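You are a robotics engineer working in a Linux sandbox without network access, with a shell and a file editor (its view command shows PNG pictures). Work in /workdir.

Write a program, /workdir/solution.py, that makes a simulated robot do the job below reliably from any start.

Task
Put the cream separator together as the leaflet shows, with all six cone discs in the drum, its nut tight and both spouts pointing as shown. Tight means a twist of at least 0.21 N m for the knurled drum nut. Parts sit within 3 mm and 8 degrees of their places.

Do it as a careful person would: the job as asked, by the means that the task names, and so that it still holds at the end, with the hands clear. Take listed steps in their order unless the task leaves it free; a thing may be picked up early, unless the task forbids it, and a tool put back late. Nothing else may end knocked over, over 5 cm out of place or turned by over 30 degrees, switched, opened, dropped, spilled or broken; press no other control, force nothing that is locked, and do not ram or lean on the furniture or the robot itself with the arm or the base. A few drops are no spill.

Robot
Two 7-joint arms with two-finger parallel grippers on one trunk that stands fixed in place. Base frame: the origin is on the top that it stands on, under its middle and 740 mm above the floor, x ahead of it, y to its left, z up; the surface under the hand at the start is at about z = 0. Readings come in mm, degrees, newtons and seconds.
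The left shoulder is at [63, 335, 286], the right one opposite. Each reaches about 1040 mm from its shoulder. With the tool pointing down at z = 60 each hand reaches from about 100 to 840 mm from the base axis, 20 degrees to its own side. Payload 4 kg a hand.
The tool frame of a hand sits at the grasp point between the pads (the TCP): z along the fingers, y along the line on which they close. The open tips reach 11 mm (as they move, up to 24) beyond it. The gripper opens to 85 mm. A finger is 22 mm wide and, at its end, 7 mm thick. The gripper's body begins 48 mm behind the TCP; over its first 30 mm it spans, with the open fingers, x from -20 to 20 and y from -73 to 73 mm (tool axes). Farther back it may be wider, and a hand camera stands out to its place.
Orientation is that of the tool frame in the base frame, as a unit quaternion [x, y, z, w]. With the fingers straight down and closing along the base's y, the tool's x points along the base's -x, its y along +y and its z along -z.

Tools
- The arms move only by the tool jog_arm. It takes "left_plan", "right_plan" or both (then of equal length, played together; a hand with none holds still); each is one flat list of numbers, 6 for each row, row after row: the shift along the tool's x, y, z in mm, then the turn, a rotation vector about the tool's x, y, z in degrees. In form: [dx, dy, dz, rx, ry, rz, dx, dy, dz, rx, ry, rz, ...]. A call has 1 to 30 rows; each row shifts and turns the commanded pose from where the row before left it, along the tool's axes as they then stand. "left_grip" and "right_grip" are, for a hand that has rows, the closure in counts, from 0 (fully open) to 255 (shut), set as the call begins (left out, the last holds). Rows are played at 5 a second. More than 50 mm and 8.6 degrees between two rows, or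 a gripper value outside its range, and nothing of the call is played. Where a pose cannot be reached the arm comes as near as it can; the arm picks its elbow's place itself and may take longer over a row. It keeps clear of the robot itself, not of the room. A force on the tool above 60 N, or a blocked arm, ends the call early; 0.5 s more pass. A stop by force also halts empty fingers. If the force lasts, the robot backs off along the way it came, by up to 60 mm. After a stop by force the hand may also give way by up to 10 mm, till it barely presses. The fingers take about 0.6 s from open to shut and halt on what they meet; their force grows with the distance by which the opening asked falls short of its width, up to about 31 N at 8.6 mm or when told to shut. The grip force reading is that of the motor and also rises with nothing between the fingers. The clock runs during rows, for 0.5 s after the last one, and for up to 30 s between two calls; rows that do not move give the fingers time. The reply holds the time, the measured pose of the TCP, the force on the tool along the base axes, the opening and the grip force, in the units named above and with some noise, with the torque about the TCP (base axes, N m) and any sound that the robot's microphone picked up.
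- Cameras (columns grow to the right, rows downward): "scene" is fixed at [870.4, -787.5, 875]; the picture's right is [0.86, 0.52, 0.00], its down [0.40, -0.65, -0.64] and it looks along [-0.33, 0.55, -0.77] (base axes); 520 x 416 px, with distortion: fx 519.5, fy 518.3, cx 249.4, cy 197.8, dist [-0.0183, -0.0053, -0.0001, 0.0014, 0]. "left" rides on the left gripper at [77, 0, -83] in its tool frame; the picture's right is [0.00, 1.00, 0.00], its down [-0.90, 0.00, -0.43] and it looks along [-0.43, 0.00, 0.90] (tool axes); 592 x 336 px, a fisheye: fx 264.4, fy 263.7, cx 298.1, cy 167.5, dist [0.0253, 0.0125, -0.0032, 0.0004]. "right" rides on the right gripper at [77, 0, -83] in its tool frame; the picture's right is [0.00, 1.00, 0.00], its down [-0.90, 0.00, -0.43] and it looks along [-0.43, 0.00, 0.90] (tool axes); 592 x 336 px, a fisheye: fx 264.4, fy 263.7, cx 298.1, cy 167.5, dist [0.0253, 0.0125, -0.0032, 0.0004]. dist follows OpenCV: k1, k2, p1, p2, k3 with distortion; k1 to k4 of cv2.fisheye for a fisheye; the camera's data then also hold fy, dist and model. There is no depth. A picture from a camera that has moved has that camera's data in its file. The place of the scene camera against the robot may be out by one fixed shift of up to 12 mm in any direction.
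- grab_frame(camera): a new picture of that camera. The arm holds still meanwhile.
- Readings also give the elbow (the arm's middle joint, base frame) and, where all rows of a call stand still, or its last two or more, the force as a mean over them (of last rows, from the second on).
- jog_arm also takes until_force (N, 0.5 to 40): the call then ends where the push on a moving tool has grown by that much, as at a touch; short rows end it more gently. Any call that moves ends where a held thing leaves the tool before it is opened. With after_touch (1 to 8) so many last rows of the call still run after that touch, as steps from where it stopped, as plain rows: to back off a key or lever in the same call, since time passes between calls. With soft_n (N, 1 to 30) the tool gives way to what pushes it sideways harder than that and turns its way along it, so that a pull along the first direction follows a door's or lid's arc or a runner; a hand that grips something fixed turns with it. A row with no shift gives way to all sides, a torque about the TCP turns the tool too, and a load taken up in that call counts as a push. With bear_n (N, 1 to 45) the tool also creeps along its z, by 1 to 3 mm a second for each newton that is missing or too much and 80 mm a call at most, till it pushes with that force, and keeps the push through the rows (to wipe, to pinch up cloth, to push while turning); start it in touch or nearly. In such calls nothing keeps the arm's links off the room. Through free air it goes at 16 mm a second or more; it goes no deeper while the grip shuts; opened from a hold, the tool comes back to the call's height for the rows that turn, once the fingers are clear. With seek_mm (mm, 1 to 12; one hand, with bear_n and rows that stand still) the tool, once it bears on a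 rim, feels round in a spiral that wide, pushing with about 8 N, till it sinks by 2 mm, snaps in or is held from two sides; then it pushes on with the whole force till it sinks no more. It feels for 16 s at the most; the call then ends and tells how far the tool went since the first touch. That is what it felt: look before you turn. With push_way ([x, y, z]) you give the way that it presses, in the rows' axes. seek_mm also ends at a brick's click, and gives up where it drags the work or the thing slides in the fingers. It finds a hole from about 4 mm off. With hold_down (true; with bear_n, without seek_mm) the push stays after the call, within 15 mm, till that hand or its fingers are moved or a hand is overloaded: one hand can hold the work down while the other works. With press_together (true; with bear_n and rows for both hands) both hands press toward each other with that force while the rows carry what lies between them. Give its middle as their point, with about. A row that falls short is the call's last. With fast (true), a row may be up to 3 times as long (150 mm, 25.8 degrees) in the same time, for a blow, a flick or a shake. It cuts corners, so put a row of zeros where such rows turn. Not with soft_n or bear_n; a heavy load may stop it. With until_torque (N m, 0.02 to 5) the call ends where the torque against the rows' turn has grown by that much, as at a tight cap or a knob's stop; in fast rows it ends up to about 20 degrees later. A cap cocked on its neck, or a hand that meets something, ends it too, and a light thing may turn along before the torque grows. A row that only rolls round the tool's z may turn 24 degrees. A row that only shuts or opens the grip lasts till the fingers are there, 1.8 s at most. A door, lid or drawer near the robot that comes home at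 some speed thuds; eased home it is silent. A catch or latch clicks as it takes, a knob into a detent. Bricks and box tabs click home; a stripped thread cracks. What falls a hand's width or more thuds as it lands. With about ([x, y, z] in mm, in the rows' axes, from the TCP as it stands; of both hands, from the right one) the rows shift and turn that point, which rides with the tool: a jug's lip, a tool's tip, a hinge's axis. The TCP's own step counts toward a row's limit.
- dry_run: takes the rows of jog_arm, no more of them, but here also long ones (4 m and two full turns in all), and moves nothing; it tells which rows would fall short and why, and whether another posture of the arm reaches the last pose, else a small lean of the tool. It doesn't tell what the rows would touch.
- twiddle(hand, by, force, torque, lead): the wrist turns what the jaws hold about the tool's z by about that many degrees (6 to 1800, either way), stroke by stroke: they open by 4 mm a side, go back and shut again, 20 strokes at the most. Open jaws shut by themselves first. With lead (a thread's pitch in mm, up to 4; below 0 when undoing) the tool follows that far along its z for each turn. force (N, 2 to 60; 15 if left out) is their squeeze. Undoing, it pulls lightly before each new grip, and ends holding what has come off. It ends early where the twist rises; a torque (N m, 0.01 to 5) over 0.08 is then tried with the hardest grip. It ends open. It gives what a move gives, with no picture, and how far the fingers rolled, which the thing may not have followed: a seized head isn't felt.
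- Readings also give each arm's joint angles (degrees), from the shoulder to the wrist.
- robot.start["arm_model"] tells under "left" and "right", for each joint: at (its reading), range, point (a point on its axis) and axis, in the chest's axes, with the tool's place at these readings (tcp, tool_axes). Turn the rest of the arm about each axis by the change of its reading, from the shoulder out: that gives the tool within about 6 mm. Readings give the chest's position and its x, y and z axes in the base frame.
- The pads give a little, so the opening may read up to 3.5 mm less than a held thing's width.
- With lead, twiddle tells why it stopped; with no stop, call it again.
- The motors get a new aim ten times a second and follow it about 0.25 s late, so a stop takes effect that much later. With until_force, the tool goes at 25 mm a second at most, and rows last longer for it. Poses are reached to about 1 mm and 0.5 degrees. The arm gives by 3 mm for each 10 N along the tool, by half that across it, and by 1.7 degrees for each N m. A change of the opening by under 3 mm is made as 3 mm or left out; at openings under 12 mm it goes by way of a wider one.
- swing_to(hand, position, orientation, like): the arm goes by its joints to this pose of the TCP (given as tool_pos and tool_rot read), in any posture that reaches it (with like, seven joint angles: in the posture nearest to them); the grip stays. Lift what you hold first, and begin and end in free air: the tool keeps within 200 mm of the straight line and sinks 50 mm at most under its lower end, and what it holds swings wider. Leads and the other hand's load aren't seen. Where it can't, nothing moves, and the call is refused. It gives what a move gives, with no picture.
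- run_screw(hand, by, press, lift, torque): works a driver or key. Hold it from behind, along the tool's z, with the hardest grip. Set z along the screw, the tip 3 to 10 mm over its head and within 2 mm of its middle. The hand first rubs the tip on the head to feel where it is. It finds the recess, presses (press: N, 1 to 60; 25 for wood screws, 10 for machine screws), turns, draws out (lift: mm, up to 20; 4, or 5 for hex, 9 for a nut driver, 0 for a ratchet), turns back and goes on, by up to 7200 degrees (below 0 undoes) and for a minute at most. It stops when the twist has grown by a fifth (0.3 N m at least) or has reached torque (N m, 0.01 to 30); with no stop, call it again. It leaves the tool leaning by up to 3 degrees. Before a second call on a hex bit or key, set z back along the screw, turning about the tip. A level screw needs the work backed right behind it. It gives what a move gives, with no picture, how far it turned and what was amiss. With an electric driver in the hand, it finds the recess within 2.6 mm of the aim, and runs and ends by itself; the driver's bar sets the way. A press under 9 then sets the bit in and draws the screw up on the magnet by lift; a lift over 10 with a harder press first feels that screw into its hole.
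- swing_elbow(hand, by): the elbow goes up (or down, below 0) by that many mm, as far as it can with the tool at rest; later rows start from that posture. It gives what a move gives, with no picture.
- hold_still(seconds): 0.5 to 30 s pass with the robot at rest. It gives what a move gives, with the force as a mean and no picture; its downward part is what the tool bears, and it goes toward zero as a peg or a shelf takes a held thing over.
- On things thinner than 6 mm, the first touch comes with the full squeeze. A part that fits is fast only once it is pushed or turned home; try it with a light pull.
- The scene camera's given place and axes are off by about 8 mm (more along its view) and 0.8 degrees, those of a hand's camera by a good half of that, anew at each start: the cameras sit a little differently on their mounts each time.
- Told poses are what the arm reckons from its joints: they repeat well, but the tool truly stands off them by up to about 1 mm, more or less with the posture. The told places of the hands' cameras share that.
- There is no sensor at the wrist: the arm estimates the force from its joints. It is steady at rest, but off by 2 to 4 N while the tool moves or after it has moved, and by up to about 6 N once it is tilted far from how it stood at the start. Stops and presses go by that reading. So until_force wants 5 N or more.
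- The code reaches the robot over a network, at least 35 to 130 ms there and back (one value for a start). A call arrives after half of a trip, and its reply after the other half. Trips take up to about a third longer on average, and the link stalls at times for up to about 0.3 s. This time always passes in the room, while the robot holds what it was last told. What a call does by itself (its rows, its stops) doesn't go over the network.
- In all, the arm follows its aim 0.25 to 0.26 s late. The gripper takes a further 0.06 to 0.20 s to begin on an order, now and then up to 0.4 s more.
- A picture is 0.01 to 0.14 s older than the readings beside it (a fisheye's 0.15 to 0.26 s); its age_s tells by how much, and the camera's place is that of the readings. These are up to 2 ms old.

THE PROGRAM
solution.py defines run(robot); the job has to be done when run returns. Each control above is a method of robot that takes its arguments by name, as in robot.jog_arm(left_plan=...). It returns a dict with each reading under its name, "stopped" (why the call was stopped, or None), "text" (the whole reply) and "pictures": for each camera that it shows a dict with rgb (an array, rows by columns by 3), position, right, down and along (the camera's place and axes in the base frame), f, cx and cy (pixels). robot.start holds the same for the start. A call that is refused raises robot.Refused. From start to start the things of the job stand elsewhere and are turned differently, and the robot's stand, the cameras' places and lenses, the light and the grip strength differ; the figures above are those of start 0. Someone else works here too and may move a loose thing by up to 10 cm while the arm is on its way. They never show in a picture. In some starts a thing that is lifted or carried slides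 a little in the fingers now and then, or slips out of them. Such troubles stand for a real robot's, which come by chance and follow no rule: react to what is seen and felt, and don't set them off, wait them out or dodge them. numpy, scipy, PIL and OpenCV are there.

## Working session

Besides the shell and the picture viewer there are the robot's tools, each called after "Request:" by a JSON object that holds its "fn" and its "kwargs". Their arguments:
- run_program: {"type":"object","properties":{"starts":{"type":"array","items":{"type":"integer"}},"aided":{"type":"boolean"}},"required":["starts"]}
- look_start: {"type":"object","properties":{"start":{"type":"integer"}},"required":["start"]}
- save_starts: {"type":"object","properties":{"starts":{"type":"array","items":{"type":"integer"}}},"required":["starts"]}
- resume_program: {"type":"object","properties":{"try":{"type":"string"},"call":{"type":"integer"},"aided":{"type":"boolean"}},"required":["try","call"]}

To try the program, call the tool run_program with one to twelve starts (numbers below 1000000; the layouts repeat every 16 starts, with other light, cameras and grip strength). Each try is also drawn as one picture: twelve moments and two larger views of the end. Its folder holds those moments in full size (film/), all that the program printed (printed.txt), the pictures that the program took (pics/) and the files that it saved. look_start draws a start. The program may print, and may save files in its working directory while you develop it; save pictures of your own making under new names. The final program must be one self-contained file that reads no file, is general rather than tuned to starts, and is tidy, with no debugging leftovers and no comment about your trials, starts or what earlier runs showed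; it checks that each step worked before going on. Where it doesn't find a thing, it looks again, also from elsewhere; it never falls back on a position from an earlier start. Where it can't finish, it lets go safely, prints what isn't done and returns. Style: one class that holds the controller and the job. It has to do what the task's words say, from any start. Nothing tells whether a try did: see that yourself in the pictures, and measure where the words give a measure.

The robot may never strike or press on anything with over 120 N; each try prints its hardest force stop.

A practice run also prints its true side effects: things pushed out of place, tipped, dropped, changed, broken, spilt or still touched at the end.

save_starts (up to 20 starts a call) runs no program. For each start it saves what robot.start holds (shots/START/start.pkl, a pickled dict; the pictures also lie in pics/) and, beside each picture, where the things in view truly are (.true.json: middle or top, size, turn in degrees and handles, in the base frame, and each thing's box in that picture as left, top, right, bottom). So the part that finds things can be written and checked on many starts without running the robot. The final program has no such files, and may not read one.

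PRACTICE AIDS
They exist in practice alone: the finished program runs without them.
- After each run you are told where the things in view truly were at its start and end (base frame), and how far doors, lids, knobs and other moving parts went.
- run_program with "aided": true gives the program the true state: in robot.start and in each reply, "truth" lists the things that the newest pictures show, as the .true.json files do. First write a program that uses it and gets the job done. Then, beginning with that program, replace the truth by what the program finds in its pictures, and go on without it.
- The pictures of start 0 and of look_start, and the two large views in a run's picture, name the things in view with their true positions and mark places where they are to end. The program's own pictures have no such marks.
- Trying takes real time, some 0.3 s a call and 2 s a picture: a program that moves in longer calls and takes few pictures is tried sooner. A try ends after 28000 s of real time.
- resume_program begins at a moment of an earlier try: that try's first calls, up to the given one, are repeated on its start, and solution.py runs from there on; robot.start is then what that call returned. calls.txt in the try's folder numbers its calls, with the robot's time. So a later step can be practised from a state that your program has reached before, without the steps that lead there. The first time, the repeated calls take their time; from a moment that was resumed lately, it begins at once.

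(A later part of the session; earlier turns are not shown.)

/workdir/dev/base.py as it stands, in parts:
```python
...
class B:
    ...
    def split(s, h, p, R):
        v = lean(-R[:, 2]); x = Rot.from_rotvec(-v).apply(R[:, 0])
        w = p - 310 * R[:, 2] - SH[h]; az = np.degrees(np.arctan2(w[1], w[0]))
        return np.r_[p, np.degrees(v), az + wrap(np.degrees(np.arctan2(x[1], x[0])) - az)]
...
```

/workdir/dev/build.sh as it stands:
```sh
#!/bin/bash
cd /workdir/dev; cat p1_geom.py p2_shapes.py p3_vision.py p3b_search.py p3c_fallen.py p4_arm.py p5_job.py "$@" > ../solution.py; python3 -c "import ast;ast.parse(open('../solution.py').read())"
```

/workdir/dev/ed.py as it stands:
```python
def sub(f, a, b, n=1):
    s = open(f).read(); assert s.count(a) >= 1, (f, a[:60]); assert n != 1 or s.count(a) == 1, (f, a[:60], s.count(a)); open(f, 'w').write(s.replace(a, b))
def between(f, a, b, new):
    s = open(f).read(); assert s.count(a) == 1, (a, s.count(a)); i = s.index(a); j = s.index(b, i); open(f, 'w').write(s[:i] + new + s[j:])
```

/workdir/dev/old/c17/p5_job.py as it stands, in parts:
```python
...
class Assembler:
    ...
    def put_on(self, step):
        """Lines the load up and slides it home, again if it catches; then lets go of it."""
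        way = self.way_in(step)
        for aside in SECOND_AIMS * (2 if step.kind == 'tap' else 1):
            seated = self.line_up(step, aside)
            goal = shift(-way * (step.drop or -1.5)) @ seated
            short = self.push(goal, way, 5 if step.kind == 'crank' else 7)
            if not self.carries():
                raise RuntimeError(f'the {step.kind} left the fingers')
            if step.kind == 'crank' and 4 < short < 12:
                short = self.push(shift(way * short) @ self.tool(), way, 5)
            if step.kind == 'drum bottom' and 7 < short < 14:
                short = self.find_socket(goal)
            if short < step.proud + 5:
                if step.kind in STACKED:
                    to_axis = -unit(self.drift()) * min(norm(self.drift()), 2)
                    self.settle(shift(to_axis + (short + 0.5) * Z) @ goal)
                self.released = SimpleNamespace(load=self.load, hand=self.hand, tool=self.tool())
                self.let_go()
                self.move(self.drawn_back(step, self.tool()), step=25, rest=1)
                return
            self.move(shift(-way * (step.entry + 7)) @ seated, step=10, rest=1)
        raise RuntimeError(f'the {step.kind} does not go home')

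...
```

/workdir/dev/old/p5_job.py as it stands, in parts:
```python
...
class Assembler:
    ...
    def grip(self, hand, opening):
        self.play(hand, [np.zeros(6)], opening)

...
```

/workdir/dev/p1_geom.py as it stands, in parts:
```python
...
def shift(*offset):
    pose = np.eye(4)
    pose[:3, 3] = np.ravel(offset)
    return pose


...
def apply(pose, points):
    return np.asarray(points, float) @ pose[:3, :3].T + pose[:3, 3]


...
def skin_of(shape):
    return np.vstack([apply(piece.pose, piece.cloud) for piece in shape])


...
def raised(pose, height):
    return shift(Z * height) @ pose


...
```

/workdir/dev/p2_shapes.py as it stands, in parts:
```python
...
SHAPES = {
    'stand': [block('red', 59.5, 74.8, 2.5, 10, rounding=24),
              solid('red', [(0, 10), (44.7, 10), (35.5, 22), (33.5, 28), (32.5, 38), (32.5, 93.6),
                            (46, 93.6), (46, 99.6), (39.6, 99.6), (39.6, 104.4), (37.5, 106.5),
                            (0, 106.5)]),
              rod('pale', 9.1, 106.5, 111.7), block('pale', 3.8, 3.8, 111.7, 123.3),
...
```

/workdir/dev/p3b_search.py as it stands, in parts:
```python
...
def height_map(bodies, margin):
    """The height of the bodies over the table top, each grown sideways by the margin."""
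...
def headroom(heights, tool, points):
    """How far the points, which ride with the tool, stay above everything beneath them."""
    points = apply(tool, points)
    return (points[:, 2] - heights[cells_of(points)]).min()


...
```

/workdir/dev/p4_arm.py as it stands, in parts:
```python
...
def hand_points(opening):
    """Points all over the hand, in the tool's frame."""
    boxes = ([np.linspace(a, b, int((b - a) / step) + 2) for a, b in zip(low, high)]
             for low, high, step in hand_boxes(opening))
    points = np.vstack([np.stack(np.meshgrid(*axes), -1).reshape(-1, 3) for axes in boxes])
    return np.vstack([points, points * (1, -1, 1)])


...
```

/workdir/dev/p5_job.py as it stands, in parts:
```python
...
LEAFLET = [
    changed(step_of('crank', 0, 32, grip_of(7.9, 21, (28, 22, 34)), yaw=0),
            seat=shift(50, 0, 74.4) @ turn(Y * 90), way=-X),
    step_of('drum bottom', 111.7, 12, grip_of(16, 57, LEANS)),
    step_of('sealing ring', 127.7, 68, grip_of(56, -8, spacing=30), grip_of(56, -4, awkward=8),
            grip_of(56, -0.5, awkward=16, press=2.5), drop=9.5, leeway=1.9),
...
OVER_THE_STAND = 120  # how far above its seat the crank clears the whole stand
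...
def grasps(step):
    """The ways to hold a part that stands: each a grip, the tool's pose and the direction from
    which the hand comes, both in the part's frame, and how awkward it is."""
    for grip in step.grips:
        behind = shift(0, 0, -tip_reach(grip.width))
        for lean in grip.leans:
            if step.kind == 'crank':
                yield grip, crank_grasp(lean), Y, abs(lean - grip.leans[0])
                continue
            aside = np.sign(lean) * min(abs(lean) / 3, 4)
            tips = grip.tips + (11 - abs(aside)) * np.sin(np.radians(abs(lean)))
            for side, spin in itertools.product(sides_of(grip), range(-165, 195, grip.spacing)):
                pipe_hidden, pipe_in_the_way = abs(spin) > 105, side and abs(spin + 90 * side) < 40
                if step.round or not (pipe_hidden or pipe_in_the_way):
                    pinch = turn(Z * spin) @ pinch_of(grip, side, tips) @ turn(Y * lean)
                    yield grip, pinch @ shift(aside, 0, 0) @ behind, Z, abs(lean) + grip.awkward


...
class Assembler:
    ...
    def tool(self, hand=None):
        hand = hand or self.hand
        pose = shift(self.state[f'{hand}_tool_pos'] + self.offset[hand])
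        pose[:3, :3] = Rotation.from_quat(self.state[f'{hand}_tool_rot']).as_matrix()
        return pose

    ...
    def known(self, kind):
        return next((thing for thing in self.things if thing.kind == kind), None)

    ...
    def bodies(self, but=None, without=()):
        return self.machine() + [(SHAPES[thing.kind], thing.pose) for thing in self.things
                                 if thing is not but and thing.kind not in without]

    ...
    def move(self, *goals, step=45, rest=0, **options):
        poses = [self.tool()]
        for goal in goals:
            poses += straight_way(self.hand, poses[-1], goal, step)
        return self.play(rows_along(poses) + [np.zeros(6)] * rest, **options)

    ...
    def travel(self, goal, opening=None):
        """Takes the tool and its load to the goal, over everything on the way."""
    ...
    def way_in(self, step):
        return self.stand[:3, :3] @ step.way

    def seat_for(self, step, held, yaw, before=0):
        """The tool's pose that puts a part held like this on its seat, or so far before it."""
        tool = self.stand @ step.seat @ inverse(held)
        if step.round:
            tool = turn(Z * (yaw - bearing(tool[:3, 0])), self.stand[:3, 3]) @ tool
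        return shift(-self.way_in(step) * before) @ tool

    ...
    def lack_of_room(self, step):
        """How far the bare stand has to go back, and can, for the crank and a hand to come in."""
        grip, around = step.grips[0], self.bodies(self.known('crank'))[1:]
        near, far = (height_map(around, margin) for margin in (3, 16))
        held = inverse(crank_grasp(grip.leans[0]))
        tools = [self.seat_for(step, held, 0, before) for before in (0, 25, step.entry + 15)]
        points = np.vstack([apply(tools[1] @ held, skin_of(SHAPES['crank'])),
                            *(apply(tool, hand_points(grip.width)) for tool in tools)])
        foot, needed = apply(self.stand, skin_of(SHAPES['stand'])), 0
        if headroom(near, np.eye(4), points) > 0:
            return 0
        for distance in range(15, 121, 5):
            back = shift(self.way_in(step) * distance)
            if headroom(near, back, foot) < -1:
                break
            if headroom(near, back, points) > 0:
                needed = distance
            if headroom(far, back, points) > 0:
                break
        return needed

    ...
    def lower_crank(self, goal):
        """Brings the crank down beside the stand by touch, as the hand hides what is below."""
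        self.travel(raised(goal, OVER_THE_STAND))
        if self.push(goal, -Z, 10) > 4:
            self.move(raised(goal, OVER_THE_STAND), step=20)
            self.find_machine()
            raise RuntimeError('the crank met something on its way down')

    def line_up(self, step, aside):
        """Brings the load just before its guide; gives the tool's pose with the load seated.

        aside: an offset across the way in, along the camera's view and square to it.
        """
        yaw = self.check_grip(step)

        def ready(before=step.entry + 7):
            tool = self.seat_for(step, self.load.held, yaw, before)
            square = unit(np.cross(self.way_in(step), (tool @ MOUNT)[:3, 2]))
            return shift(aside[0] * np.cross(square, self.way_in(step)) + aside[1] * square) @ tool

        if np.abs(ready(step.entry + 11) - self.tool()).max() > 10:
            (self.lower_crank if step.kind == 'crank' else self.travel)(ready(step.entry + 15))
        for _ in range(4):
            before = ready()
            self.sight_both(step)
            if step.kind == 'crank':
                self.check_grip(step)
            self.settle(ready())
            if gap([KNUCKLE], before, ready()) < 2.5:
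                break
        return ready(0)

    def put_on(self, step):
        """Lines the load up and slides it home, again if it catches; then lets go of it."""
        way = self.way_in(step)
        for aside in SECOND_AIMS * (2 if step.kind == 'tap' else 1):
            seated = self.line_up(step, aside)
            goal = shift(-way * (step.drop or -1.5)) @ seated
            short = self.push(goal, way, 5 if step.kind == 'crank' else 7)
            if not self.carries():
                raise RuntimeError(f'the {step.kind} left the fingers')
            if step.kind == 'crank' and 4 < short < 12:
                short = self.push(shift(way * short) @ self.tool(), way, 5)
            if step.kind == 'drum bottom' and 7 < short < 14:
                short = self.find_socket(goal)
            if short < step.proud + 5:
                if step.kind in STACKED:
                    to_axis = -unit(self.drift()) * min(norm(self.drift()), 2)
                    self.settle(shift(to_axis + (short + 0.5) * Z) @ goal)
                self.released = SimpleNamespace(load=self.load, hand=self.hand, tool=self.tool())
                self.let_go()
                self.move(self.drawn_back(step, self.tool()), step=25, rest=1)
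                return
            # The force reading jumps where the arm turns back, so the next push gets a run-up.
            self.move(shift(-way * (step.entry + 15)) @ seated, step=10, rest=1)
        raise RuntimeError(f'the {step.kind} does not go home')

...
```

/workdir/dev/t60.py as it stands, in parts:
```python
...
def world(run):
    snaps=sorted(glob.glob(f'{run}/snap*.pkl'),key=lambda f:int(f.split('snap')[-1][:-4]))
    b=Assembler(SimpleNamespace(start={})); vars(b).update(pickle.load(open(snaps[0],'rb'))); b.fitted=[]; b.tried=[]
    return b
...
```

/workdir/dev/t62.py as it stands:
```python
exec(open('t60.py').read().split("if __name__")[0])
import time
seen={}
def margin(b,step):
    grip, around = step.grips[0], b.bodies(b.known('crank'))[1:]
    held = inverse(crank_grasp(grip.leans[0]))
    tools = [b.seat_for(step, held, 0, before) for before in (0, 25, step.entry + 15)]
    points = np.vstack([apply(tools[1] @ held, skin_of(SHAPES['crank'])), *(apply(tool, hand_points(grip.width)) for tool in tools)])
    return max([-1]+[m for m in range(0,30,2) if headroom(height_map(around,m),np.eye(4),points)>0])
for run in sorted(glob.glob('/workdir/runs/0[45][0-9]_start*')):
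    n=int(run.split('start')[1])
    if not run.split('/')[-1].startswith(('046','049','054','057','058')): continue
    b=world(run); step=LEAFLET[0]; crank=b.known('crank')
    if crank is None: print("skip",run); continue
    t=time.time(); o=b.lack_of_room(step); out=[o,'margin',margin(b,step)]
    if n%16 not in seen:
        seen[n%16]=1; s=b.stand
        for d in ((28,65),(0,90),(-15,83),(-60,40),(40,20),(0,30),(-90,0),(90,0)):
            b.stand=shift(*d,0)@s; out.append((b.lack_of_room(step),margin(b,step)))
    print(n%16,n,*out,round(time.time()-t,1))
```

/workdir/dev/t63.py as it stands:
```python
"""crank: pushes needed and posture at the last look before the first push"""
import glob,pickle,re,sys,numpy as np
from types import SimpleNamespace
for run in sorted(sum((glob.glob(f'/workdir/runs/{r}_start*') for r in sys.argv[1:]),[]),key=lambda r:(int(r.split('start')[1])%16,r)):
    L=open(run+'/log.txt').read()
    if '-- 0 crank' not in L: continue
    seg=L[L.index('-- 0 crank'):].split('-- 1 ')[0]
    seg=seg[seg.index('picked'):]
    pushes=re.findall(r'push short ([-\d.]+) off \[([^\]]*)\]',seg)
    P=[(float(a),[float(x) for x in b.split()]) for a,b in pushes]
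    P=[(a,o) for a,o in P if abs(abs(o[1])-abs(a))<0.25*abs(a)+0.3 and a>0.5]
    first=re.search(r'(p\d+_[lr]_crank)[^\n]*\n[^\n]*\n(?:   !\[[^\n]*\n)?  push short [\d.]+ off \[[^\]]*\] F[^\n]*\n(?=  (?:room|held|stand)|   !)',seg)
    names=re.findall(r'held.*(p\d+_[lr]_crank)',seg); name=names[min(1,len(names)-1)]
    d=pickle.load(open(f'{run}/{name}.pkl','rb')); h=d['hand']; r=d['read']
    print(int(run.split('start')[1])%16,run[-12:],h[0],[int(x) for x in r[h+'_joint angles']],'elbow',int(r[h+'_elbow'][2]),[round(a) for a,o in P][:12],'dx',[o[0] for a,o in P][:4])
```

```bash
cd /workdir; for s in 206 212; do echo == $s; grep -v "^  fit\|unfold" runs/061_start$s/log.txt | cut -c1-170 | sed -n 3,62p; done
```

```text
== 206
== snap 30 t=62.9 cpu=46 survey
  INJECT leave 85
  row F [0.2, 0.0, -0.7] T [0.0, 0.07, 0.26] l pos [512.2, -69.8, 160.2] open 27.0 0.1 q [38, 47, -5, 61, 4, 71, 40] elb 0 n 31
  stand 0.79 d [-0.1 -0.2 -0.1] drift [0. 0.] yaw 95.9 []
  row F [1.1, 0.6, -1.0] T [-0.05, 0.2, 0.35] l pos [512.0, -69.9, 160.0] open 27.0 0.0 q [38, 47, -5, 62, 4, 70, 40] elb 0 n 33
  row F [-0.5, -0.1, -0.7] T [-0.09, -0.06, 0.24] l pos [512.0, -69.6, 90.9] open 27.0 0.1 q [39, 51, -4, 66, 3, 62, 40] elb 0 n 34
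  push short 0.4 off [0.1 0.2 0.4] F [-0.5, -0.1, -0.7] n 34
  row F [-1.0, 0.6, -0.2] T [-0.17, 0.05, 0.27] l pos [511.7, -69.8, 90.7] open 8.7 24.5 q [39, 51, -4, 67, 4, 61, 40] elb 2 n 35
  shut 8.7
   ![36] stopped in row 18 (left hand): the held thing left the tool; the commanded pose is now the measured one
  row F [-1.4, -0.7, -0.6] T [0.0, -0.09, 0.14] l pos [503.6, 14.3, 90.8] open 0.0 20.2 q [32, 44, -4, 82, 4, 53, 45] elb 0 n 36
  row F [-1.3, -0.8, -0.6] T [-0.01, -0.07, 0.13] l pos [503.6, 14.2, 90.8] open 27.0 0.0 q [32, 44, -4, 82, 4, 53, 45] elb 0 n 37
  row F [0.5, -1.0, -2.0] T [0.18, 0.04, 0.11] l pos [503.0, 14.1, 161.6] open 27.0 0.1 q [32, 39, -5, 78, 4, 62, 45] elb 0 n 38
  stand 0.73 d [  2.2 -39.2   0.1] drift [0. 0.] yaw 96.3 []
  slid [-5.98 44.61 -0.04] 0.4048145486581234
== snap 40 t=116.0 cpu=49 injected
-- 0 crank
  room 0
  plan left merit 52.8 wide 26 grip 7.9/21 lean 90 [439.   94.2  42.7] z[-26.7   2.9] yaw -6.3
  moved 0.6  loc p0042_l_crank []
  push short -0.3 off [-0.7 -0.6 -0.3] F [0.0, 0.5, -1.3] n 44
  shut 8.0
  picked l pos [439.7, 94.5, 75.5] open 8.0 24.7 q [29, 52, 8, 76, -14, 79, -10] elb 0 n 47
   ![49] stopped in row 25 (left hand): touch
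  push short 5.6 off [1.7 0.5 5.6] F [1.8, -0.1, 0.9] n 49
  stand 0.64 d [-0.6  0.8  0.1] drift [-0.3  0.5] yaw 96.0 []
Trying again: the crank met something on its way down.
  trouble l pos [472.3, 450.8, 298.3] open 8.0 24.7 q [-49, 24, -48, 86, 18, 78, 0] elb -18 n 54
    []
== snap 54 t=149.4 cpu=49 trouble
-- 0 crank
  room 0
   ![56] stopped in row 24 (left hand): touch
  push short 5.3 off [0.9 0.4 5.3] F [0.3, 0.4, 0.0] n 56
  stand 0.63 d [0.3 0.1 0. ] drift [-0.   0.3] yaw 95.8 []
Trying again: the crank met something on its way down.
  trouble l pos [469.9, 449.4, 301.4] open 8.0 24.4 q [-31, 18, -21, 87, 7, 75, 9] elb -4 n 62
    []
== snap 62 t=173.9 cpu=49 trouble
-- 0 crank
  room 0
   ![64] stopped in row 25 (left hand): touch
  push short 7.9 off [ 1.3 -0.7  7.9] F [1.0, 1.4, -1.9] n 64
  stand 0.64 d [-0.1 -0.4  0.1] drift [-0.  -0.1] yaw 95.8 []
Trying again: the crank met something on its way down.
  trouble l pos [469.5, 449.7, 302.0] open 8.0 24.6 q [-56, 28, -63, 86, 25, 80, -7] elb -32 n 69
    []
== snap 69 t=196.1 cpu=50 trouble
-- 0 crank
  room 0
   ![71] stopped in row 24 (left hand): touch
  push short 8.6 off [-0.1 -0.6  8.6] F [0.9, 1.4, 0.0] n 71
  stand 0.64 d [ 0.4  0.2 -0.1] drift [0.2 0.1] yaw 95.7 []
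Trying again: the crank met something on its way down.
  trouble l pos [468.6, 449.5, 300.9] open 8.0 24.8 q [-35, 18, -26, 87, 8, 76, 7] elb -5 n 77
    []
== snap 77 t=220.0 cpu=50 trouble
-- 0 crank
  room 0
   ![79] stopped in row 24 (left hand): touch
== 212
== snap 30 t=63.1 cpu=47 survey
  INJECT surprise 100
  row F [-0.2, -0.9, 0.9] T [0.24, 0.02, -0.21] l pos [521.1, -18.1, 162.6] open 26.5 0.0 q [33, 43, -6, 69, 4, 67, 50] elb 0 n 31
  stand 0.77 d [ 0.1 -0.4 -0.2] drift [0. 0.] yaw 90.1 []
  row F [-0.9, -0.9, 0.9] T [0.19, -0.23, -0.08] l pos [521.0, -17.2, 161.0] open 26.5 0.0 q [33, 43, -5, 69, 4, 66, 50] elb -1 n 33
  row F [1.0, 0.0, -1.0] T [0.19, 0.19, -0.06] l pos [521.2, -18.7, 90.1] open 26.5 0.1 q [34, 48, -5, 73, 5, 58, 49] elb -1 n 34
  push short -1.1 off [ 0.2 -0.5 -1.1] F [1.0, 0.0, -1.0] n 34
  row F [0.5, 0.1, -1.8] T [0.13, 0.07, -0.02] l pos [521.2, -18.5, 92.3] open 26.5 0.1 q [33, 48, -5, 74, 5, 57, 49] elb -1 n 35
  row F [-0.9, -0.5, -1.5] T [0.05, -0.19, -0.09] l pos [520.7, -17.7, 90.9] open 26.5 0.2 q [33, 48, -5, 74, 5, 57, 49] elb -1 n 36
  row F [-1.6, -0.3, -0.9] T [0.15, -0.27, -0.14] l pos [520.7, -17.8, 91.0] open 8.7 29.7 q [33, 48, -5, 74, 5, 57, 49] elb -1 n 37
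  shut 8.7
  row F [-1.8, -10.4, -1.0] T [0.1, -0.12, -0.07] l pos [518.4, 74.0, 90.6] open 8.7 29.9 q [24, 42, -7, 87, 5, 50, 57] elb -1 n 38
  row F [-0.5, -0.9, -0.7] T [0.15, -0.13, 0.01] l pos [518.4, 74.4, 90.6] open 26.5 0.1 q [24, 42, -7, 87, 5, 50, 57] elb -2 n 39
  row F [0.8, 0.7, -1.6] T [-0.3, 0.01, -0.22] l pos [520.5, 81.6, 161.2] open 26.5 0.0 q [23, 36, -7, 83, 5, 60, 57] elb -2 n 40
  stand 0.76 d [  0.5 -12.6   0.1] drift [0. 0.] yaw 89.4 []
  slid [-2.49 78.22 -0.08] -0.6517853618178151
== snap 42 t=117.0 cpu=47 injected
-- 0 crank
  room 0
  plan left merit 52.8 wide 26 grip 7.9/21 lean 90 [426.5 136.   42.3] z[-26.9   0.7] yaw -1.4
  moved 0.7  loc p0044_l_crank []
  push short 0.1 off [ 0.  -0.7  0.1] F [-2.1, 0.8, 1.7] n 46
  shut 8.1
  picked l pos [428.1, 136.8, 75.6] open 8.1 29.5 q [25, 48, 7, 84, -14, 74, -9] elb -1 n 50
   ![53] stopped in row 7 (left hand): touch
  push short 100.1 off [  0.7  -0.5 100.1] F [-0.7, 2.2, 1.5] n 53
  stand 0.71 d [-3.3 78.1 -0.1] drift [0. 0.] yaw 89.2 []
Trying again: the crank met something on its way down.
  trouble l pos [472.1, 449.7, 300.4] open 8.1 29.8 q [27, 25, 66, 88, -24, 80, 41] elb -28 n 58
    []
== snap 58 t=150.2 cpu=50 trouble
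-- 0 crank
  room 65
  row F [1.7, -0.6, 0.0] T [0.08, 0.4, 0.15] r pos [519.7, 60.2, 158.1] open 27.1 0.1 q [34, 47, -12, 62, 10, 71, 42] elb -2 n 59
  stand 0.68 d [0.3 0.  0.2] drift [0.2 0. ] yaw 89.4 []
  row F [1.9, -1.1, -0.2] T [0.18, 0.31, -0.02] r pos [517.5, 60.1, 160.6] open 27.1 0.1 q [34, 47, -12, 62, 10, 71, 42] elb -2 n 61
  row F [0.5, -0.3, -0.5] T [-0.02, 0.26, 0.09] r pos [517.4, 60.1, 90.2] open 27.1 0.0 q [34, 51, -12, 67, 11, 62, 41] elb -3 n 62
  push short -0.7 off [ 0.1 -0.3 -0.7] F [0.5, -0.3, -0.5] n 62
  row F [0.6, -0.3, -0.4] T [0.0, 0.2, 0.08] r pos [517.4, 60.0, 91.7] open 27.1 0.0 q [34, 51, -12, 67, 10, 61, 42] elb -3 n 63
  row F [0.5, -0.9, -0.6] T [0.21, 0.17, 0.05] r pos [517.4, 60.4, 91.4] open 27.1 0.0 q [34, 51, -12, 68, 10, 60, 41] elb -3 n 64
  row F [-0.2, -0.9, -0.4] T [0.13, 0.1, 0.16] r pos [517.1, 60.7, 90.9] open 8.7 29.4 q [34, 51, -12, 68, 10, 60, 41] elb -2 n 65
  shut 8.7
  row F [0.5, 9.0, -0.4] T [0.06, 0.29, -0.05] r pos [515.2, 2.1, 90.1] open 8.7 30.0 q [28, 46, -12, 78, 9, 55, 46] elb -3 n 66
  row F [1.1, -0.4, -0.4] T [0.09, 0.23, 0.04] r pos [515.1, 2.1, 90.0] open 26.5 0.0 q [28, 46, -12, 78, 9, 55, 46] elb -3 n 67
  row F [1.4, -0.4, -0.2] T [0.2, 0.22, 0.05] r pos [516.2, -4.9, 160.7] open 26.5 0.0 q [28, 41, -13, 74, 9, 64, 47] elb -3 n 68
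  stand 0.63 d [-0.1  1.7 -0.1] drift [0. 0.] yaw 89.6 []
Trying again: the stand needed more room.
  trouble l pos [472.1, 449.6, 300.3] open 8.1 29.7 q [27, 25, 66, 88, -24, 80, 40] elb -28 n 70
    []
== snap 70 t=171.4 cpu=50 trouble
-- 0 crank
  room 0
   ![73] stopped in row 25 (left hand): touch
  push short 5.3 off [1.2 0.3 5.3] F [1.4, 1.1, 1.2] n 73
  stand 0.69 d [ 0.3  0.1 -0. ] drift [0.2 0.1] yaw 89.7 []
Trying again: the crank met something on its way down.
  trouble l pos [471.9, 449.8, 301.0] open 8.1 29.8 q [8, 18, 34, 88, -10, 76, 27] elb -5 n 79
    []
== snap 79 t=196.7 cpu=50 trouble
-- 0 crank
```

```bash
cd /workdir/dev; export OMP_NUM_THREADS=1 OPENBLAS_NUM_THREADS=1; grep -n "'tray'" p2_shapes.py; grep -n "def height_map" -A18 p3b_search.py; cat > t66.py <<'E'
exec(open('t60.py').read().split("if __name__")[0])
for run in sorted(glob.glob('/workdir/runs/0[45][0-9]_start*')):
    n=int(run.split('start')[1])
    if not run.split('/')[-1].startswith(('046','049','054','057','058')): continue
    b=world(run); step=LEAFLET[0]; crank=b.known('crank')
    if crank is None: continue
    H=height_map(b.bodies(crank)[1:],0); skin=skin_of(SHAPES['crank'])
    d=[k for k in range(0,140,2) if headroom(H,shift(-b.way_in(step)*k)@b.stand@step.seat,skin)<0.5]
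    print(n%16,n,d[:1])
E
python3 t66.py | sort -n | awk '{a[$1]=a[$1]" "$3} END{for(k in a) print k, a[k]}' | sort -n
```

```text
54:    'tray': [block('wood', 165, 155, 0, 10, rounding=12)],
63:BOARDS, POSTS = ('rack', 'tray'), ('plinth', 'holder', 'peg')
64:FIXTURES = ('stand', 'full rack', 'tray', 'leaflet')
16:def height_map(bodies, margin):
17-    """The height of the bodies over the table top, each grown sideways by the margin."""
18-    heights = np.zeros(MAP_SIZE, np.float32)
19-    for shape, pose in bodies:
20-        points = apply(pose, skin_of(shape))
21-        np.maximum.at(heights, cells_of(points), points[:, 2])
22-    size = 2 * round(margin / CELL) + 1
23-    return cv2.dilate(heights, cv2.getStructuringElement(cv2.MORPH_ELLIPSE, (size, size)))
24-
25-
26-def headroom(heights, tool, points):
27-    """How far the points, which ride with the tool, stay above everything beneath them."""
28-    points = apply(tool, points)
29-    return (points[:, 2] - heights[cells_of(points)]).min()
30-
31-
32-def tones(image):
33-    """Redness, blueness and brightness on a scale that the exposure only shifts."""
34-    red, green, blue = np.moveaxis(np.log(image + 8), -1, 0)
0  [52] [52] [52]
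1  [90] [68] [56]
2  [46] [46]
3  [84] [82] [88]
4  [68] [54] [54]
5  [60] [78]
6  [52] [48] [44] [44]
7  [84] [88] [82] [82] [88]
8  [70] [80] [72] [74]
9  [70] [70] [68] [70]
10  [86] [78] [64] [64]
11  [64] [48] [50] [50]
12  [60] [82] [70] [60] [60]
13  [44] [48] [60] [58] [44]
14  [64] [74] [72] [82]
15  [58] [44] [44] [44]
```

```bash
cd /workdir/dev; export OMP_NUM_THREADS=1 OPENBLAS_NUM_THREADS=1; python3 - <<'E'
from ed import *
f='p5_job.py'
sub(f,"""        tools = [self.seat_for(step, held, 0, before) for before in (0, 25, step.entry + 15)]
        points = np.vstack([apply(tools[1] @ held, skin_of(SHAPES['crank'])),
                            *(apply(tool, hand_points(grip.width)) for tool in tools)])
""","""        body = np.vstack([hand_points(grip.width), apply(held, skin_of(SHAPES['crank']))])
        points = np.vstack([apply(raised(self.seat_for(step, held, 0, before), up), body)
                            for before, up in ((0, 0), (step.entry + 3, 0), (step.entry + 15, 3))])
""")
sub(f,"""        self.travel(raised(goal, OVER_THE_STAND))
        if self.push""","""        if np.abs(goal - self.tool()).max() > 15:
            self.travel(raised(goal, OVER_THE_STAND))
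        if self.push""")
sub(f,"""        if np.abs(ready(step.entry + 11) - self.tool()).max() > 10:
            (self.lower_crank if step.kind == 'crank' else self.travel)(ready(step.entry + 15))
""","""        if step.kind == 'crank':
            # The force reading jumps where the arm turns back, so each push gets a run-up.
            self.lower_crank(raised(ready(step.entry + 15), 3))
        elif np.abs(ready() - self.tool()).max() > 6:
            self.travel(ready(step.entry + 15))
""")
sub(f,"""            # The force reading jumps where the arm turns back, so the next push gets a run-up.
            self.move(shift(-way * (step.entry + 15)) @ seated, step=10, rest=1)
""","""            self.move(shift(-way * (step.entry + 7)) @ seated, step=10, rest=1)
""")
E
sed -i 's/^    tools = .*/    body = np.vstack([hand_points(grip.width), apply(held, skin_of(SHAPES["crank"]))])/; s/^    points = .*/    points = np.vstack([apply(raised(b.seat_for(step, held, 0, before), up), body) for before, up in ((0, 0), (step.entry + 3, 0), (step.entry + 15, 3))])/' t62.py; python3 t62.py | sort -n | awk '{print}' | cut -c1-130 | awk 'NF>6 || $3>0 || $5<10'; ./build.sh x_debug.py e25.py; awk 'length>100' p5_job.py; python3 t63.py 061
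```

```text
0 112 0 margin 14 (70, -1) (95, -1) (85, -1) (0, -1) (25, -1) (35, -1) (0, 18) (0, 10) 1.5
skip /workdir/runs/046_start107
1 113 0 margin 28 (30, -1) (85, -1) (65, -1) (20, 2) (0, 16) (0, 10) (0, 28) (0, 16) 1.6
2 114 0 margin 10 (75, -1) (100, -1) (90, -1) (40, -1) (30, -1) (40, -1) (0, 26) (0, -1) 1.6
3 115 0 margin 28 (20, -1) (45, -1) (30, -1) (0, 28) (0, 28) (0, 28) (0, 28) (0, 28) 1.6
4 116 0 margin 28 (50, -1) (75, -1) (70, -1) (0, 22) (0, 18) (15, 0) (0, 28) (0, 10) 1.5
5 117 0 margin 28 (55, -1) (75, -1) (60, -1) (0, 28) (0, 10) (0, 6) (0, 28) (0, 28) 1.6
6 102 0 margin 18 (55, -1) (90, -1) (80, -1) (0, -1) (0, 10) (30, -1) (0, 28) (0, 6) 1.6
6 182 0 margin 6 0.2
7 103 0 margin 12 (25, 0) (0, 8) (0, 24) (0, 12) (0, 28) (0, 28) (0, -1) (0, 28) 1.6
8 104 0 margin 28 (25, -1) (60, -1) (50, -1) (0, 20) (0, 26) (0, 18) (0, 28) (0, -1) 1.6
9 105 0 margin 28 (35, -1) (0, 4) (0, 22) (0, 28) (0, 26) (0, 28) (0, 28) (0, 28) 1.6
10 106 0 margin 28 (40, -1) (65, -1) (55, -1) (0, 28) (0, 26) (0, 12) (0, 28) (0, 16) 1.6
11 123 0 margin 28 (55, -1) (70, -1) (55, -1) (0, 28) (0, 8) (0, 6) (0, 28) (0, 28) 1.5
12 108 0 margin 22 (60, -1) (85, -1) (80, -1) (35, -1) (0, 2) (25, 0) (0, 10) (0, 18) 1.6
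13 109 0 margin 22 (60, -1) (85, -1) (75, -1) (0, 26) (0, 6) (25, -1) (0, 28) (0, 16) 1.6
14 110 0 margin 22 (50, -1) (70, -1) (55, -1) (0, 28) (0, 14) (0, 12) (0, 26) (0, 12) 1.6
15 111 0 margin 22 (60, -1) (85, -1) (75, -1) (0, 28) (0, 4) (25, -1) (0, 28) (0, 16) 1.6
0 061_start208 l [78, 59, 16, 109, 101, 45, -170] elbow 497 [31, 32, 34, 32, 32, 39, 34, 2] dx [-0.3, -0.5, -2.2, -0.5]
2 061_start210 l [75, 58, 13, 111, 107, 47, -172] elbow 503 [31, 32, 31, 2] dx [0.6, 0.5, -0.1, 0.8]
3 061_start211 l [53, 59, -17, 117, 116, 73, -169] elbow 498 [2] dx [-0.1]Traceback (most recent call last):
  File "/workdir/dev/t63.py", line 13, in <module>
    names=re.findall(r'held.*(p\d+_[lr]_crank)',seg); name=names[min(1,len(names)-1)]
                                                           ~~~~~^^^^^^^^^^^^^^^^^^^^^
IndexError: list index out of range
```

Request:
{"fn": "run_program", "kwargs": {"starts": [206,212,213,215,216,217,218,220]}}

```text
start 206: the program ran to its end; ended at 195 s after 87 calls; force stops 0; side effects: none; picture: runs/062_start206/film.png
truly, at the start (base frame, mm): separator stand middle [518.0, -127.0, 62.0], turned 96.0 degrees; crank middle [435.0, 108.0, 21.0], turned 83.0 degrees; drum bottom middle [626.0, -534.0, 42.0], turned -5.0 degrees; sealing ring middle [502.0, -350.0, 24.0], turned 89.0 degrees; cone disc middle [661.0, -437.0, 29.0], turned 89.0 degrees; cone disc middle [662.0, -352.0, 29.0], turned 89.0 degrees; cone disc middle [663.0, -267.0, 29.0], turned 89.0 degrees; cone disc middle [581.0, -436.0, 29.0], turned 89.0 degrees; cone disc middle [582.0, -351.0, 29.0], turned 89.0 degrees; cone disc middle [583.0, -266.0, 29.0], turned 89.0 degrees; drum hood middle [655.0, -55.0, 25.0], turned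 144.0 degrees; skim milk spout middle [646.0, 112.0, 44.0], turned 33.0 degrees; cream spout middle [543.0, 130.0, 31.0], turned 133.0 degrees; float chamber middle [627.0, 319.0, 31.0], turned -99.0 degrees; float middle [437.0, -549.0, 14.0], turned -179.0 degrees; milk tank middle [447.0, 362.0, 51.0], turned -58.0 degrees
truly, at the end (base frame, mm): separator stand middle [515.0, -110.0, 62.0], turned 96.0 degrees; crank middle [507.0, -38.0, 47.0], turned 96.0 degrees; drum bottom middle [516.0, -121.0, 154.0], turned 97.0 degrees; sealing ring middle [502.0, -350.0, 24.0], turned 89.0 degrees; cone disc middle [661.0, -437.0, 29.0], turned 89.0 degrees; cone disc middle [662.0, -352.0, 29.0], turned 89.0 degrees; cone disc middle [663.0, -267.0, 29.0], turned 89.0 degrees; cone disc middle [581.0, -436.0, 29.0], turned 89.0 degrees; cone disc middle [582.0, -351.0, 29.0], turned 89.0 degrees; cone disc middle [583.0, -266.0, 29.0], turned 89.0 degrees; drum hood middle [655.0, -55.0, 25.0], turned 144.0 degrees; skim milk spout middle [646.0, 112.0, 44.0], turned 33.0 degrees; cream spout middle [543.0, 130.0, 31.0], turned 133.0 degrees; float chamber middle [627.0, 319.0, 31.0], turned -99.0 degrees; float middle [437.0, -549.0, 14.0], turned -179.0 degrees; milk tank middle [447.0, 362.0, 51.0], turned -58.0 degrees
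leave
2 fitted; finished ; t 195.4 ['stand needed more room.']

start 212: the program ran to its end; ended at 282 s after 133 calls; force stops 1, the hardest at 76 N; side effects: none; picture: runs/062_start212/film.png
truly, at the start (base frame, mm): separator stand middle [520.0, -75.0, 62.0], turned 90.0 degrees; crank middle [422.0, 150.0, 21.0], turned 88.0 degrees; drum bottom middle [471.0, -412.0, 52.0], turned 47.0 degrees; sealing ring middle [515.0, -321.0, 24.0], turned 90.0 degrees; cone disc middle [676.0, -405.0, 29.0], turned 90.0 degrees; cone disc middle [675.0, -320.0, 29.0], turned 90.0 degrees; cone disc middle [675.0, -235.0, 29.0], turned 90.0 degrees; cone disc middle [596.0, -406.0, 29.0], turned 90.0 degrees; cone disc middle [595.0, -321.0, 29.0], turned 90.0 degrees; cone disc middle [595.0, -236.0, 29.0], turned 90.0 degrees; drum hood middle [673.0, -74.0, 25.0], turned 31.0 degrees; skim milk spout middle [632.0, 171.0, 44.0], turned 38.0 degrees; cream spout middle [527.0, 180.0, 31.0], turned 138.0 degrees; float chamber middle [652.0, 369.0, 31.0], turned -144.0 degrees; float middle [410.0, -288.0, 24.0], turned 84.0 degrees; milk tank middle [446.0, 315.0, 53.0], turned 88.0 degrees
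truly, at the end (base frame, mm): separator stand middle [514.0, -65.0, 62.0], turned 89.0 degrees; crank middle [515.0, 7.0, 47.0], turned 89.0 degrees; drum bottom middle [513.0, -77.0, 154.0], turned 92.0 degrees; sealing ring middle [515.0, -321.0, 24.0], turned 90.0 degrees; cone disc middle [676.0, -405.0, 29.0], turned 90.0 degrees; cone disc middle [675.0, -320.0, 29.0], turned 90.0 degrees; cone disc middle [675.0, -235.0, 29.0], turned 90.0 degrees; cone disc middle [596.0, -406.0, 29.0], turned 90.0 degrees; cone disc middle [595.0, -321.0, 29.0], turned 90.0 degrees; cone disc middle [595.0, -236.0, 29.0], turned 90.0 degrees; drum hood middle [673.0, -74.0, 25.0], turned 31.0 degrees; skim milk spout middle [632.0, 171.0, 44.0], turned 38.0 degrees; cream spout middle [527.0, 180.0, 31.0], turned 138.0 degrees; float chamber middle [652.0, 369.0, 31.0], turned -144.0 degrees; float middle [410.0, -288.0, 24.0], turned 84.0 degrees; milk tank middle [446.0, 315.0, 53.0], turned 88.0 degrees
surprise
2 fitted; finished ; t 282.2 ['crank met something on its way down.', 'ound no way there; nothing moved.', 'ound no way there; nothing moved.', 'ound no way there; nothing moved.', 'ound no way there; nothing moved.', 'ound no way there; nothing moved.', 'ound no way there; nothing moved.', 'stand needed more room.']

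start 213: the program ran to its end; ended at 235 s after 102 calls; force stops 0; side effects: none; picture: runs/062_start213/film.png
truly, at the start (base frame, mm): separator stand middle [509.0, -79.0, 62.0], turned 93.0 degrees; crank middle [431.0, 137.0, 21.0], turned 92.0 degrees; drum bottom middle [401.0, -429.0, 52.0], turned 8.0 degrees; sealing ring middle [505.0, -320.0, 24.0], turned 90.0 degrees; cone disc middle [665.0, -405.0, 29.0], turned 90.0 degrees; cone disc middle [665.0, -320.0, 29.0], turned 90.0 degrees; cone disc middle [665.0, -235.0, 29.0], turned 90.0 degrees; cone disc middle [585.0, -405.0, 29.0], turned 90.0 degrees; cone disc middle [585.0, -320.0, 29.0], turned 90.0 degrees; cone disc middle [585.0, -235.0, 29.0], turned 90.0 degrees; drum hood middle [690.0, -108.0, 25.0], turned 127.0 degrees; skim milk spout middle [638.0, 173.0, 44.0], turned 42.0 degrees; cream spout middle [533.0, 175.0, 31.0], turned 142.0 degrees; float chamber middle [632.0, 433.0, 26.0], turned 9.0 degrees; float middle [498.0, -436.0, 24.0], turned 54.0 degrees; milk tank middle [491.0, 398.0, 51.0], turned 5.0 degrees
truly, at the end (base frame, mm): separator stand middle [508.0, -58.0, 62.0], turned 93.0 degrees; crank middle [505.0, 15.0, 47.0], turned 93.0 degrees; drum bottom middle [509.0, -69.0, 154.0], turned 91.0 degrees; sealing ring middle [505.0, -320.0, 24.0], turned 90.0 degrees; cone disc middle [665.0, -405.0, 29.0], turned 90.0 degrees; cone disc middle [665.0, -320.0, 29.0], turned 90.0 degrees; cone disc middle [665.0, -235.0, 29.0], turned 90.0 degrees; cone disc middle [585.0, -405.0, 29.0], turned 90.0 degrees; cone disc middle [585.0, -320.0, 29.0], turned 90.0 degrees; cone disc middle [585.0, -235.0, 29.0], turned 90.0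 degrees; drum hood middle [690.0, -108.0, 25.0], turned 127.0 degrees; skim milk spout middle [638.0, 173.0, 44.0], turned 42.0 degrees; cream spout middle [533.0, 175.0, 31.0], turned 142.0 degrees; float chamber middle [632.0, 433.0, 26.0], turned 9.0 degrees; float middle [498.0, -436.0, 24.0], turned 54.0 degrees; milk tank middle [491.0, 398.0, 51.0], turned 5.0 degrees
surprise
2 fitted; finished ; t 234.9 ['crank met something on its way down.', 'stand needed more room.']

start 215: the program ran to its end; ended at 289 s after 155 calls; force stops 0; side effects: none; picture: runs/062_start215/film.png
truly, at the start (base frame, mm): separator stand middle [520.0, -76.0, 62.0], turned 104.0 degrees; crank middle [442.0, 171.0, 21.0], turned 88.0 degrees; drum bottom middle [569.0, -479.0, 42.0], turned 50.0 degrees; sealing ring middle [507.0, -311.0, 24.0], turned 87.0 degrees; cone disc middle [662.0, -406.0, 29.0], turned 87.0 degrees; cone disc middle [667.0, -321.0, 29.0], turned 87.0 degrees; cone disc middle [672.0, -236.0, 29.0], turned 87.0 degrees; cone disc middle [582.0, -401.0, 29.0], turned 87.0 degrees; cone disc middle [587.0, -316.0, 29.0], turned 87.0 degrees; cone disc middle [592.0, -231.0, 29.0], turned 87.0 degrees; drum hood middle [356.0, 37.0, 25.0], turned 137.0 degrees; skim milk spout middle [652.0, 190.0, 44.0], turned 38.0 degrees; cream spout middle [547.0, 201.0, 31.0], turned 138.0 degrees; float chamber middle [654.0, 438.0, 27.0], turned 12.0 degrees; float middle [397.0, -291.0, 24.0], turned -55.0 degrees; milk tank middle [478.0, 401.0, 53.0], turned 86.0 degrees
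truly, at the end (base frame, mm): separator stand middle [508.0, -35.0, 62.0], turned 105.0 degrees; crank middle [489.0, 35.0, 47.0], turned 105.0 degrees; drum bottom middle [511.0, -46.0, 154.0], turned 98.0 degrees; sealing ring middle [507.0, -311.0, 24.0], turned 87.0 degrees; cone disc middle [662.0, -406.0, 29.0], turned 87.0 degrees; cone disc middle [667.0, -321.0, 29.0], turned 87.0 degrees; cone disc middle [672.0, -236.0, 29.0], turned 87.0 degrees; cone disc middle [582.0, -401.0, 29.0], turned 87.0 degrees; cone disc middle [587.0, -316.0, 29.0], turned 87.0 degrees; cone disc middle [592.0, -231.0, 29.0], turned 87.0 degrees; drum hood middle [339.0, 16.0, 25.0], turned 133.0 degrees; skim milk spout middle [652.0, 190.0, 44.0], turned 38.0 degrees; cream spout middle [547.0, 201.0, 31.0], turned 138.0 degrees; float chamber middle [654.0, 438.0, 27.0], turned 12.0 degrees; float middle [397.0, -291.0, 24.0], turned -55.0 degrees; milk tank middle [478.0, 401.0, 53.0], turned 86.0 degrees
surprise
2 fitted; finished ; t 289.2 ['crank met something on its way down.', 'stand needed more room.', 'crank does not go home.']

start 216: the program ran to its end; ended at 300 s after 134 calls; force stops 0; side effects: none; picture: runs/062_start216/film.png
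truly, at the start (base frame, mm): separator stand middle [537.0, -175.0, 62.0], turned 83.0 degrees; crank middle [435.0, 71.0, 21.0], turned 86.0 degrees; drum bottom middle [422.0, -587.0, 42.0], turned 158.0 degrees; sealing ring middle [508.0, -410.0, 24.0], turned 88.0 degrees; cone disc middle [666.0, -499.0, 29.0], turned 88.0 degrees; cone disc middle [668.0, -414.0, 29.0], turned 88.0 degrees; cone disc middle [670.0, -329.0, 29.0], turned 88.0 degrees; cone disc middle [586.0, -497.0, 29.0], turned 88.0 degrees; cone disc middle [588.0, -412.0, 29.0], turned 88.0 degrees; cone disc middle [591.0, -327.0, 29.0], turned 88.0 degrees; drum hood middle [679.0, -78.0, 25.0], turned 128.0 degrees; skim milk spout middle [645.0, 82.0, 44.0], turned 36.0 degrees; cream spout middle [541.0, 96.0, 31.0], turned 136.0 degrees; float chamber middle [713.0, 323.0, 26.0], turned -91.0 degrees; float middle [505.0, -600.0, 14.0], turned -81.0 degrees; milk tank middle [503.0, 311.0, 53.0], turned -126.0 degrees
truly, at the end (base frame, mm): separator stand middle [548.0, -148.0, 62.0], turned 84.0 degrees; crank middle [555.0, -76.0, 47.0], turned 84.0 degrees; drum bottom middle [547.0, -159.0, 154.0], turned -91.0 degrees; sealing ring middle [508.0, -410.0, 24.0], turned 88.0 degrees; cone disc middle [666.0, -499.0, 29.0], turned 88.0 degrees; cone disc middle [668.0, -414.0, 29.0], turned 88.0 degrees; cone disc middle [670.0, -329.0, 29.0], turned 88.0 degrees; cone disc middle [586.0, -497.0, 29.0], turned 88.0 degrees; cone disc middle [588.0, -412.0, 29.0], turned 88.0 degrees; cone disc middle [591.0, -327.0, 29.0], turned 88.0 degrees; drum hood middle [679.0, -78.0, 25.0], turned 128.0 degrees; skim milk spout middle [645.0, 82.0, 44.0], turned 36.0 degrees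; cream spout middle [541.0, 96.0, 31.0], turned 136.0 degrees; float chamber middle [713.0, 323.0, 26.0], turned -91.0 degrees; float middle [505.0, -600.0, 14.0], turned -81.0 degrees; milk tank middle [503.0, 311.0, 53.0], turned -126.0 degrees
surprise
2 fitted; finished ; t 300.0 ['crank met something on its way down.', 'ound no way there; nothing moved.', 'ound no way there; nothing moved.', 'ound no way there; nothing moved.', 'ound no way there; nothing moved.', 'stand needed more room.', 'stand needed more room.']

start 217: the program ran to its end; ended at 629 s after 493 calls; force stops 0; side effects: none; picture: runs/062_start217/film.png
truly, at the start (base frame, mm): separator stand middle [517.0, -174.0, 62.0], turned 96.0 degrees; crank middle [461.0, 62.0, 21.0], turned 89.0 degrees; drum bottom middle [497.0, -504.0, 52.0], turned 86.0 degrees; sealing ring middle [503.0, -419.0, 24.0], turned 86.0 degrees; cone disc middle [657.0, -515.0, 29.0], turned 86.0 degrees; cone disc middle [663.0, -430.0, 29.0], turned 86.0 degrees; cone disc middle [669.0, -346.0, 29.0], turned 86.0 degrees; cone disc middle [577.0, -510.0, 29.0], turned 86.0 degrees; cone disc middle [583.0, -425.0, 29.0], turned 86.0 degrees; cone disc middle [589.0, -340.0, 29.0], turned 86.0 degrees; drum hood middle [509.0, -335.0, 35.0], turned 86.0 degrees; skim milk spout middle [670.0, 87.0, 44.0], turned 39.0 degrees; cream spout middle [565.0, 94.0, 31.0], turned 139.0 degrees; float chamber middle [707.0, 335.0, 27.0], turned 86.0 degrees; float middle [417.0, -527.0, 24.0], turned -153.0 degrees; milk tank middle [560.0, 334.0, 49.0], turned 172.0 degrees
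truly, at the end (base frame, mm): separator stand middle [512.0, -151.0, 62.0], turned 96.0 degrees; crank middle [505.0, -76.0, 47.0], turned 95.0 degrees; drum bottom middle [514.0, -162.0, 154.0], turned 103.0 degrees; sealing ring middle [503.0, -419.0, 24.0], turned 86.0 degrees; cone disc middle [657.0, -515.0, 29.0], turned 86.0 degrees; cone disc middle [663.0, -430.0, 29.0], turned 86.0 degrees; cone disc middle [669.0, -346.0, 29.0], turned 86.0 degrees; cone disc middle [577.0, -510.0, 29.0], turned 86.0 degrees; cone disc middle [583.0, -425.0, 29.0], turned 86.0 degrees; cone disc middle [589.0, -340.0, 29.0], turned 86.0 degrees; drum hood middle [509.0, -335.0, 35.0], turned 86.0 degrees; skim milk spout middle [673.0, 85.0, 44.0], turned 40.0 degrees; cream spout middle [568.0, 92.0, 31.0], turned 140.0 degrees; float chamber middle [708.0, 335.0, 27.0], turned 87.0 degrees; float middle [417.0, -527.0, 24.0], turned -153.0 degrees; milk tank middle [560.0, 332.0, 49.0], turned 173.0 degrees
surprise
2 fitted; finished ; t 629.2 ['crank met something on its way down.', 'crank does not go home.', 'crank does not go home.', 'crank does not go home.', 'crank does not go home.', 'crank does not go home.', 'crank does not go home.', 'stand needed more room.', 'stand needed more room.']

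start 218: the program ran to its end; ended at 233 s after 121 calls; force stops 0; side effects: none; picture: runs/062_start218/film.png
truly, at the start (base frame, mm): separator stand middle [520.0, -75.0, 62.0], turned 90.0 degrees; crank middle [429.0, 168.0, 21.0], turned 84.0 degrees; drum bottom middle [512.0, -469.0, 42.0], turned 102.0 degrees; sealing ring middle [502.0, -312.0, 24.0], turned 89.0 degrees; cone disc middle [661.0, -400.0, 29.0], turned 89.0 degrees; cone disc middle [662.0, -315.0, 29.0], turned 89.0 degrees; cone disc middle [664.0, -230.0, 29.0], turned 89.0 degrees; cone disc middle [581.0, -399.0, 29.0], turned 89.0 degrees; cone disc middle [582.0, -314.0, 29.0], turned 89.0 degrees; cone disc middle [584.0, -229.0, 29.0], turned 89.0 degrees; drum hood middle [676.0, -90.0, 25.0], turned 121.0 degrees; skim milk spout middle [640.0, 174.0, 44.0], turned 34.0 degrees; cream spout middle [536.0, 190.0, 31.0], turned 134.0 degrees; float chamber middle [621.0, 381.0, 31.0], turned 175.0 degrees; float middle [597.0, -486.0, 14.0], turned 27.0 degrees; milk tank middle [467.0, 393.0, 53.0], turned -117.0 degrees
truly, at the end (base frame, mm): separator stand middle [514.0, -53.0, 62.0], turned 90.0 degrees; crank middle [514.0, 19.0, 47.0], turned 90.0 degrees; drum bottom middle [515.0, -64.0, 154.0], turned 88.0 degrees; sealing ring middle [502.0, -312.0, 24.0], turned 89.0 degrees; cone disc middle [661.0, -400.0, 29.0], turned 89.0 degrees; cone disc middle [662.0, -315.0, 29.0], turned 89.0 degrees; cone disc middle [664.0, -230.0, 29.0], turned 89.0 degrees; cone disc middle [581.0, -399.0, 29.0], turned 89.0 degrees; cone disc middle [582.0, -314.0, 29.0], turned 89.0 degrees; cone disc middle [584.0, -229.0, 29.0], turned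 89.0 degrees; drum hood middle [676.0, -90.0, 25.0], turned 121.0 degrees; skim milk spout middle [640.0, 174.0, 44.0], turned 34.0 degrees; cream spout middle [536.0, 190.0, 31.0], turned 134.0 degrees; float chamber middle [621.0, 381.0, 31.0], turned 175.0 degrees; float middle [597.0, -486.0, 14.0], turned 27.0 degrees; milk tank middle [467.0, 393.0, 53.0], turned -117.0 degrees
leave
2 fitted; finished ; t 232.7 ['stand needed more room.']

start 220: the program ran to its end; ended at 272 s after 122 calls; force stops 0; side effects: none; picture: runs/062_start220/film.png
truly, at the start (base frame, mm): separator stand middle [529.0, 26.0, 62.0], turned 86.0 degrees; crank middle [430.0, 251.0, 21.0], turned 90.0 degrees; drum bottom middle [574.0, -398.0, 42.0], turned -52.0 degrees; sealing ring middle [505.0, -220.0, 24.0], turned 90.0 degrees; cone disc middle [665.0, -305.0, 29.0], turned 90.0 degrees; cone disc middle [665.0, -220.0, 29.0], turned 90.0 degrees; cone disc middle [665.0, -135.0, 29.0], turned 90.0 degrees; cone disc middle [585.0, -305.0, 29.0], turned 90.0 degrees; cone disc middle [585.0, -220.0, 29.0], turned 90.0 degrees; cone disc middle [585.0, -135.0, 29.0], turned 90.0 degrees; drum hood middle [364.0, 94.0, 25.0], turned 24.0 degrees; skim milk spout middle [639.0, 279.0, 44.0], turned 40.0 degrees; cream spout middle [534.0, 285.0, 31.0], turned 140.0 degrees; float chamber middle [680.0, 492.0, 28.0], turned -143.0 degrees; float middle [455.0, -382.0, 14.0], turned 14.0 degrees; milk tank middle [477.0, 480.0, 53.0], turned 8.0 degrees
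truly, at the end (base frame, mm): separator stand middle [524.0, 42.0, 62.0], turned 85.0 degrees; crank middle [530.0, 114.0, 47.0], turned 85.0 degrees; drum bottom middle [523.0, 30.0, 154.0], turned 91.0 degrees; sealing ring middle [505.0, -220.0, 24.0], turned 90.0 degrees; cone disc middle [665.0, -305.0, 29.0], turned 90.0 degrees; cone disc middle [665.0, -220.0, 29.0], turned 90.0 degrees; cone disc middle [665.0, -135.0, 29.0], turned 90.0 degrees; cone disc middle [585.0, -305.0, 29.0], turned 90.0 degrees; cone disc middle [585.0, -220.0, 29.0], turned 90.0 degrees; cone disc middle [585.0, -135.0, 29.0], turned 90.0 degrees; drum hood middle [364.0, 94.0, 25.0], turned 24.0 degrees; skim milk spout middle [639.0, 279.0, 44.0], turned 40.0 degrees; cream spout middle [534.0, 285.0, 31.0], turned 140.0 degrees; float chamber middle [680.0, 492.0, 28.0], turned -143.0 degrees; float middle [455.0, -382.0, 14.0], turned 14.0 degrees; milk tank middle [477.0, 480.0, 53.0], turned 8.0 degrees
leave
2 fitted; finished ; t 272.4 ['stand needed more room.', 'crank needed another grip.', 'drum bottom is no longer where it was.']
```

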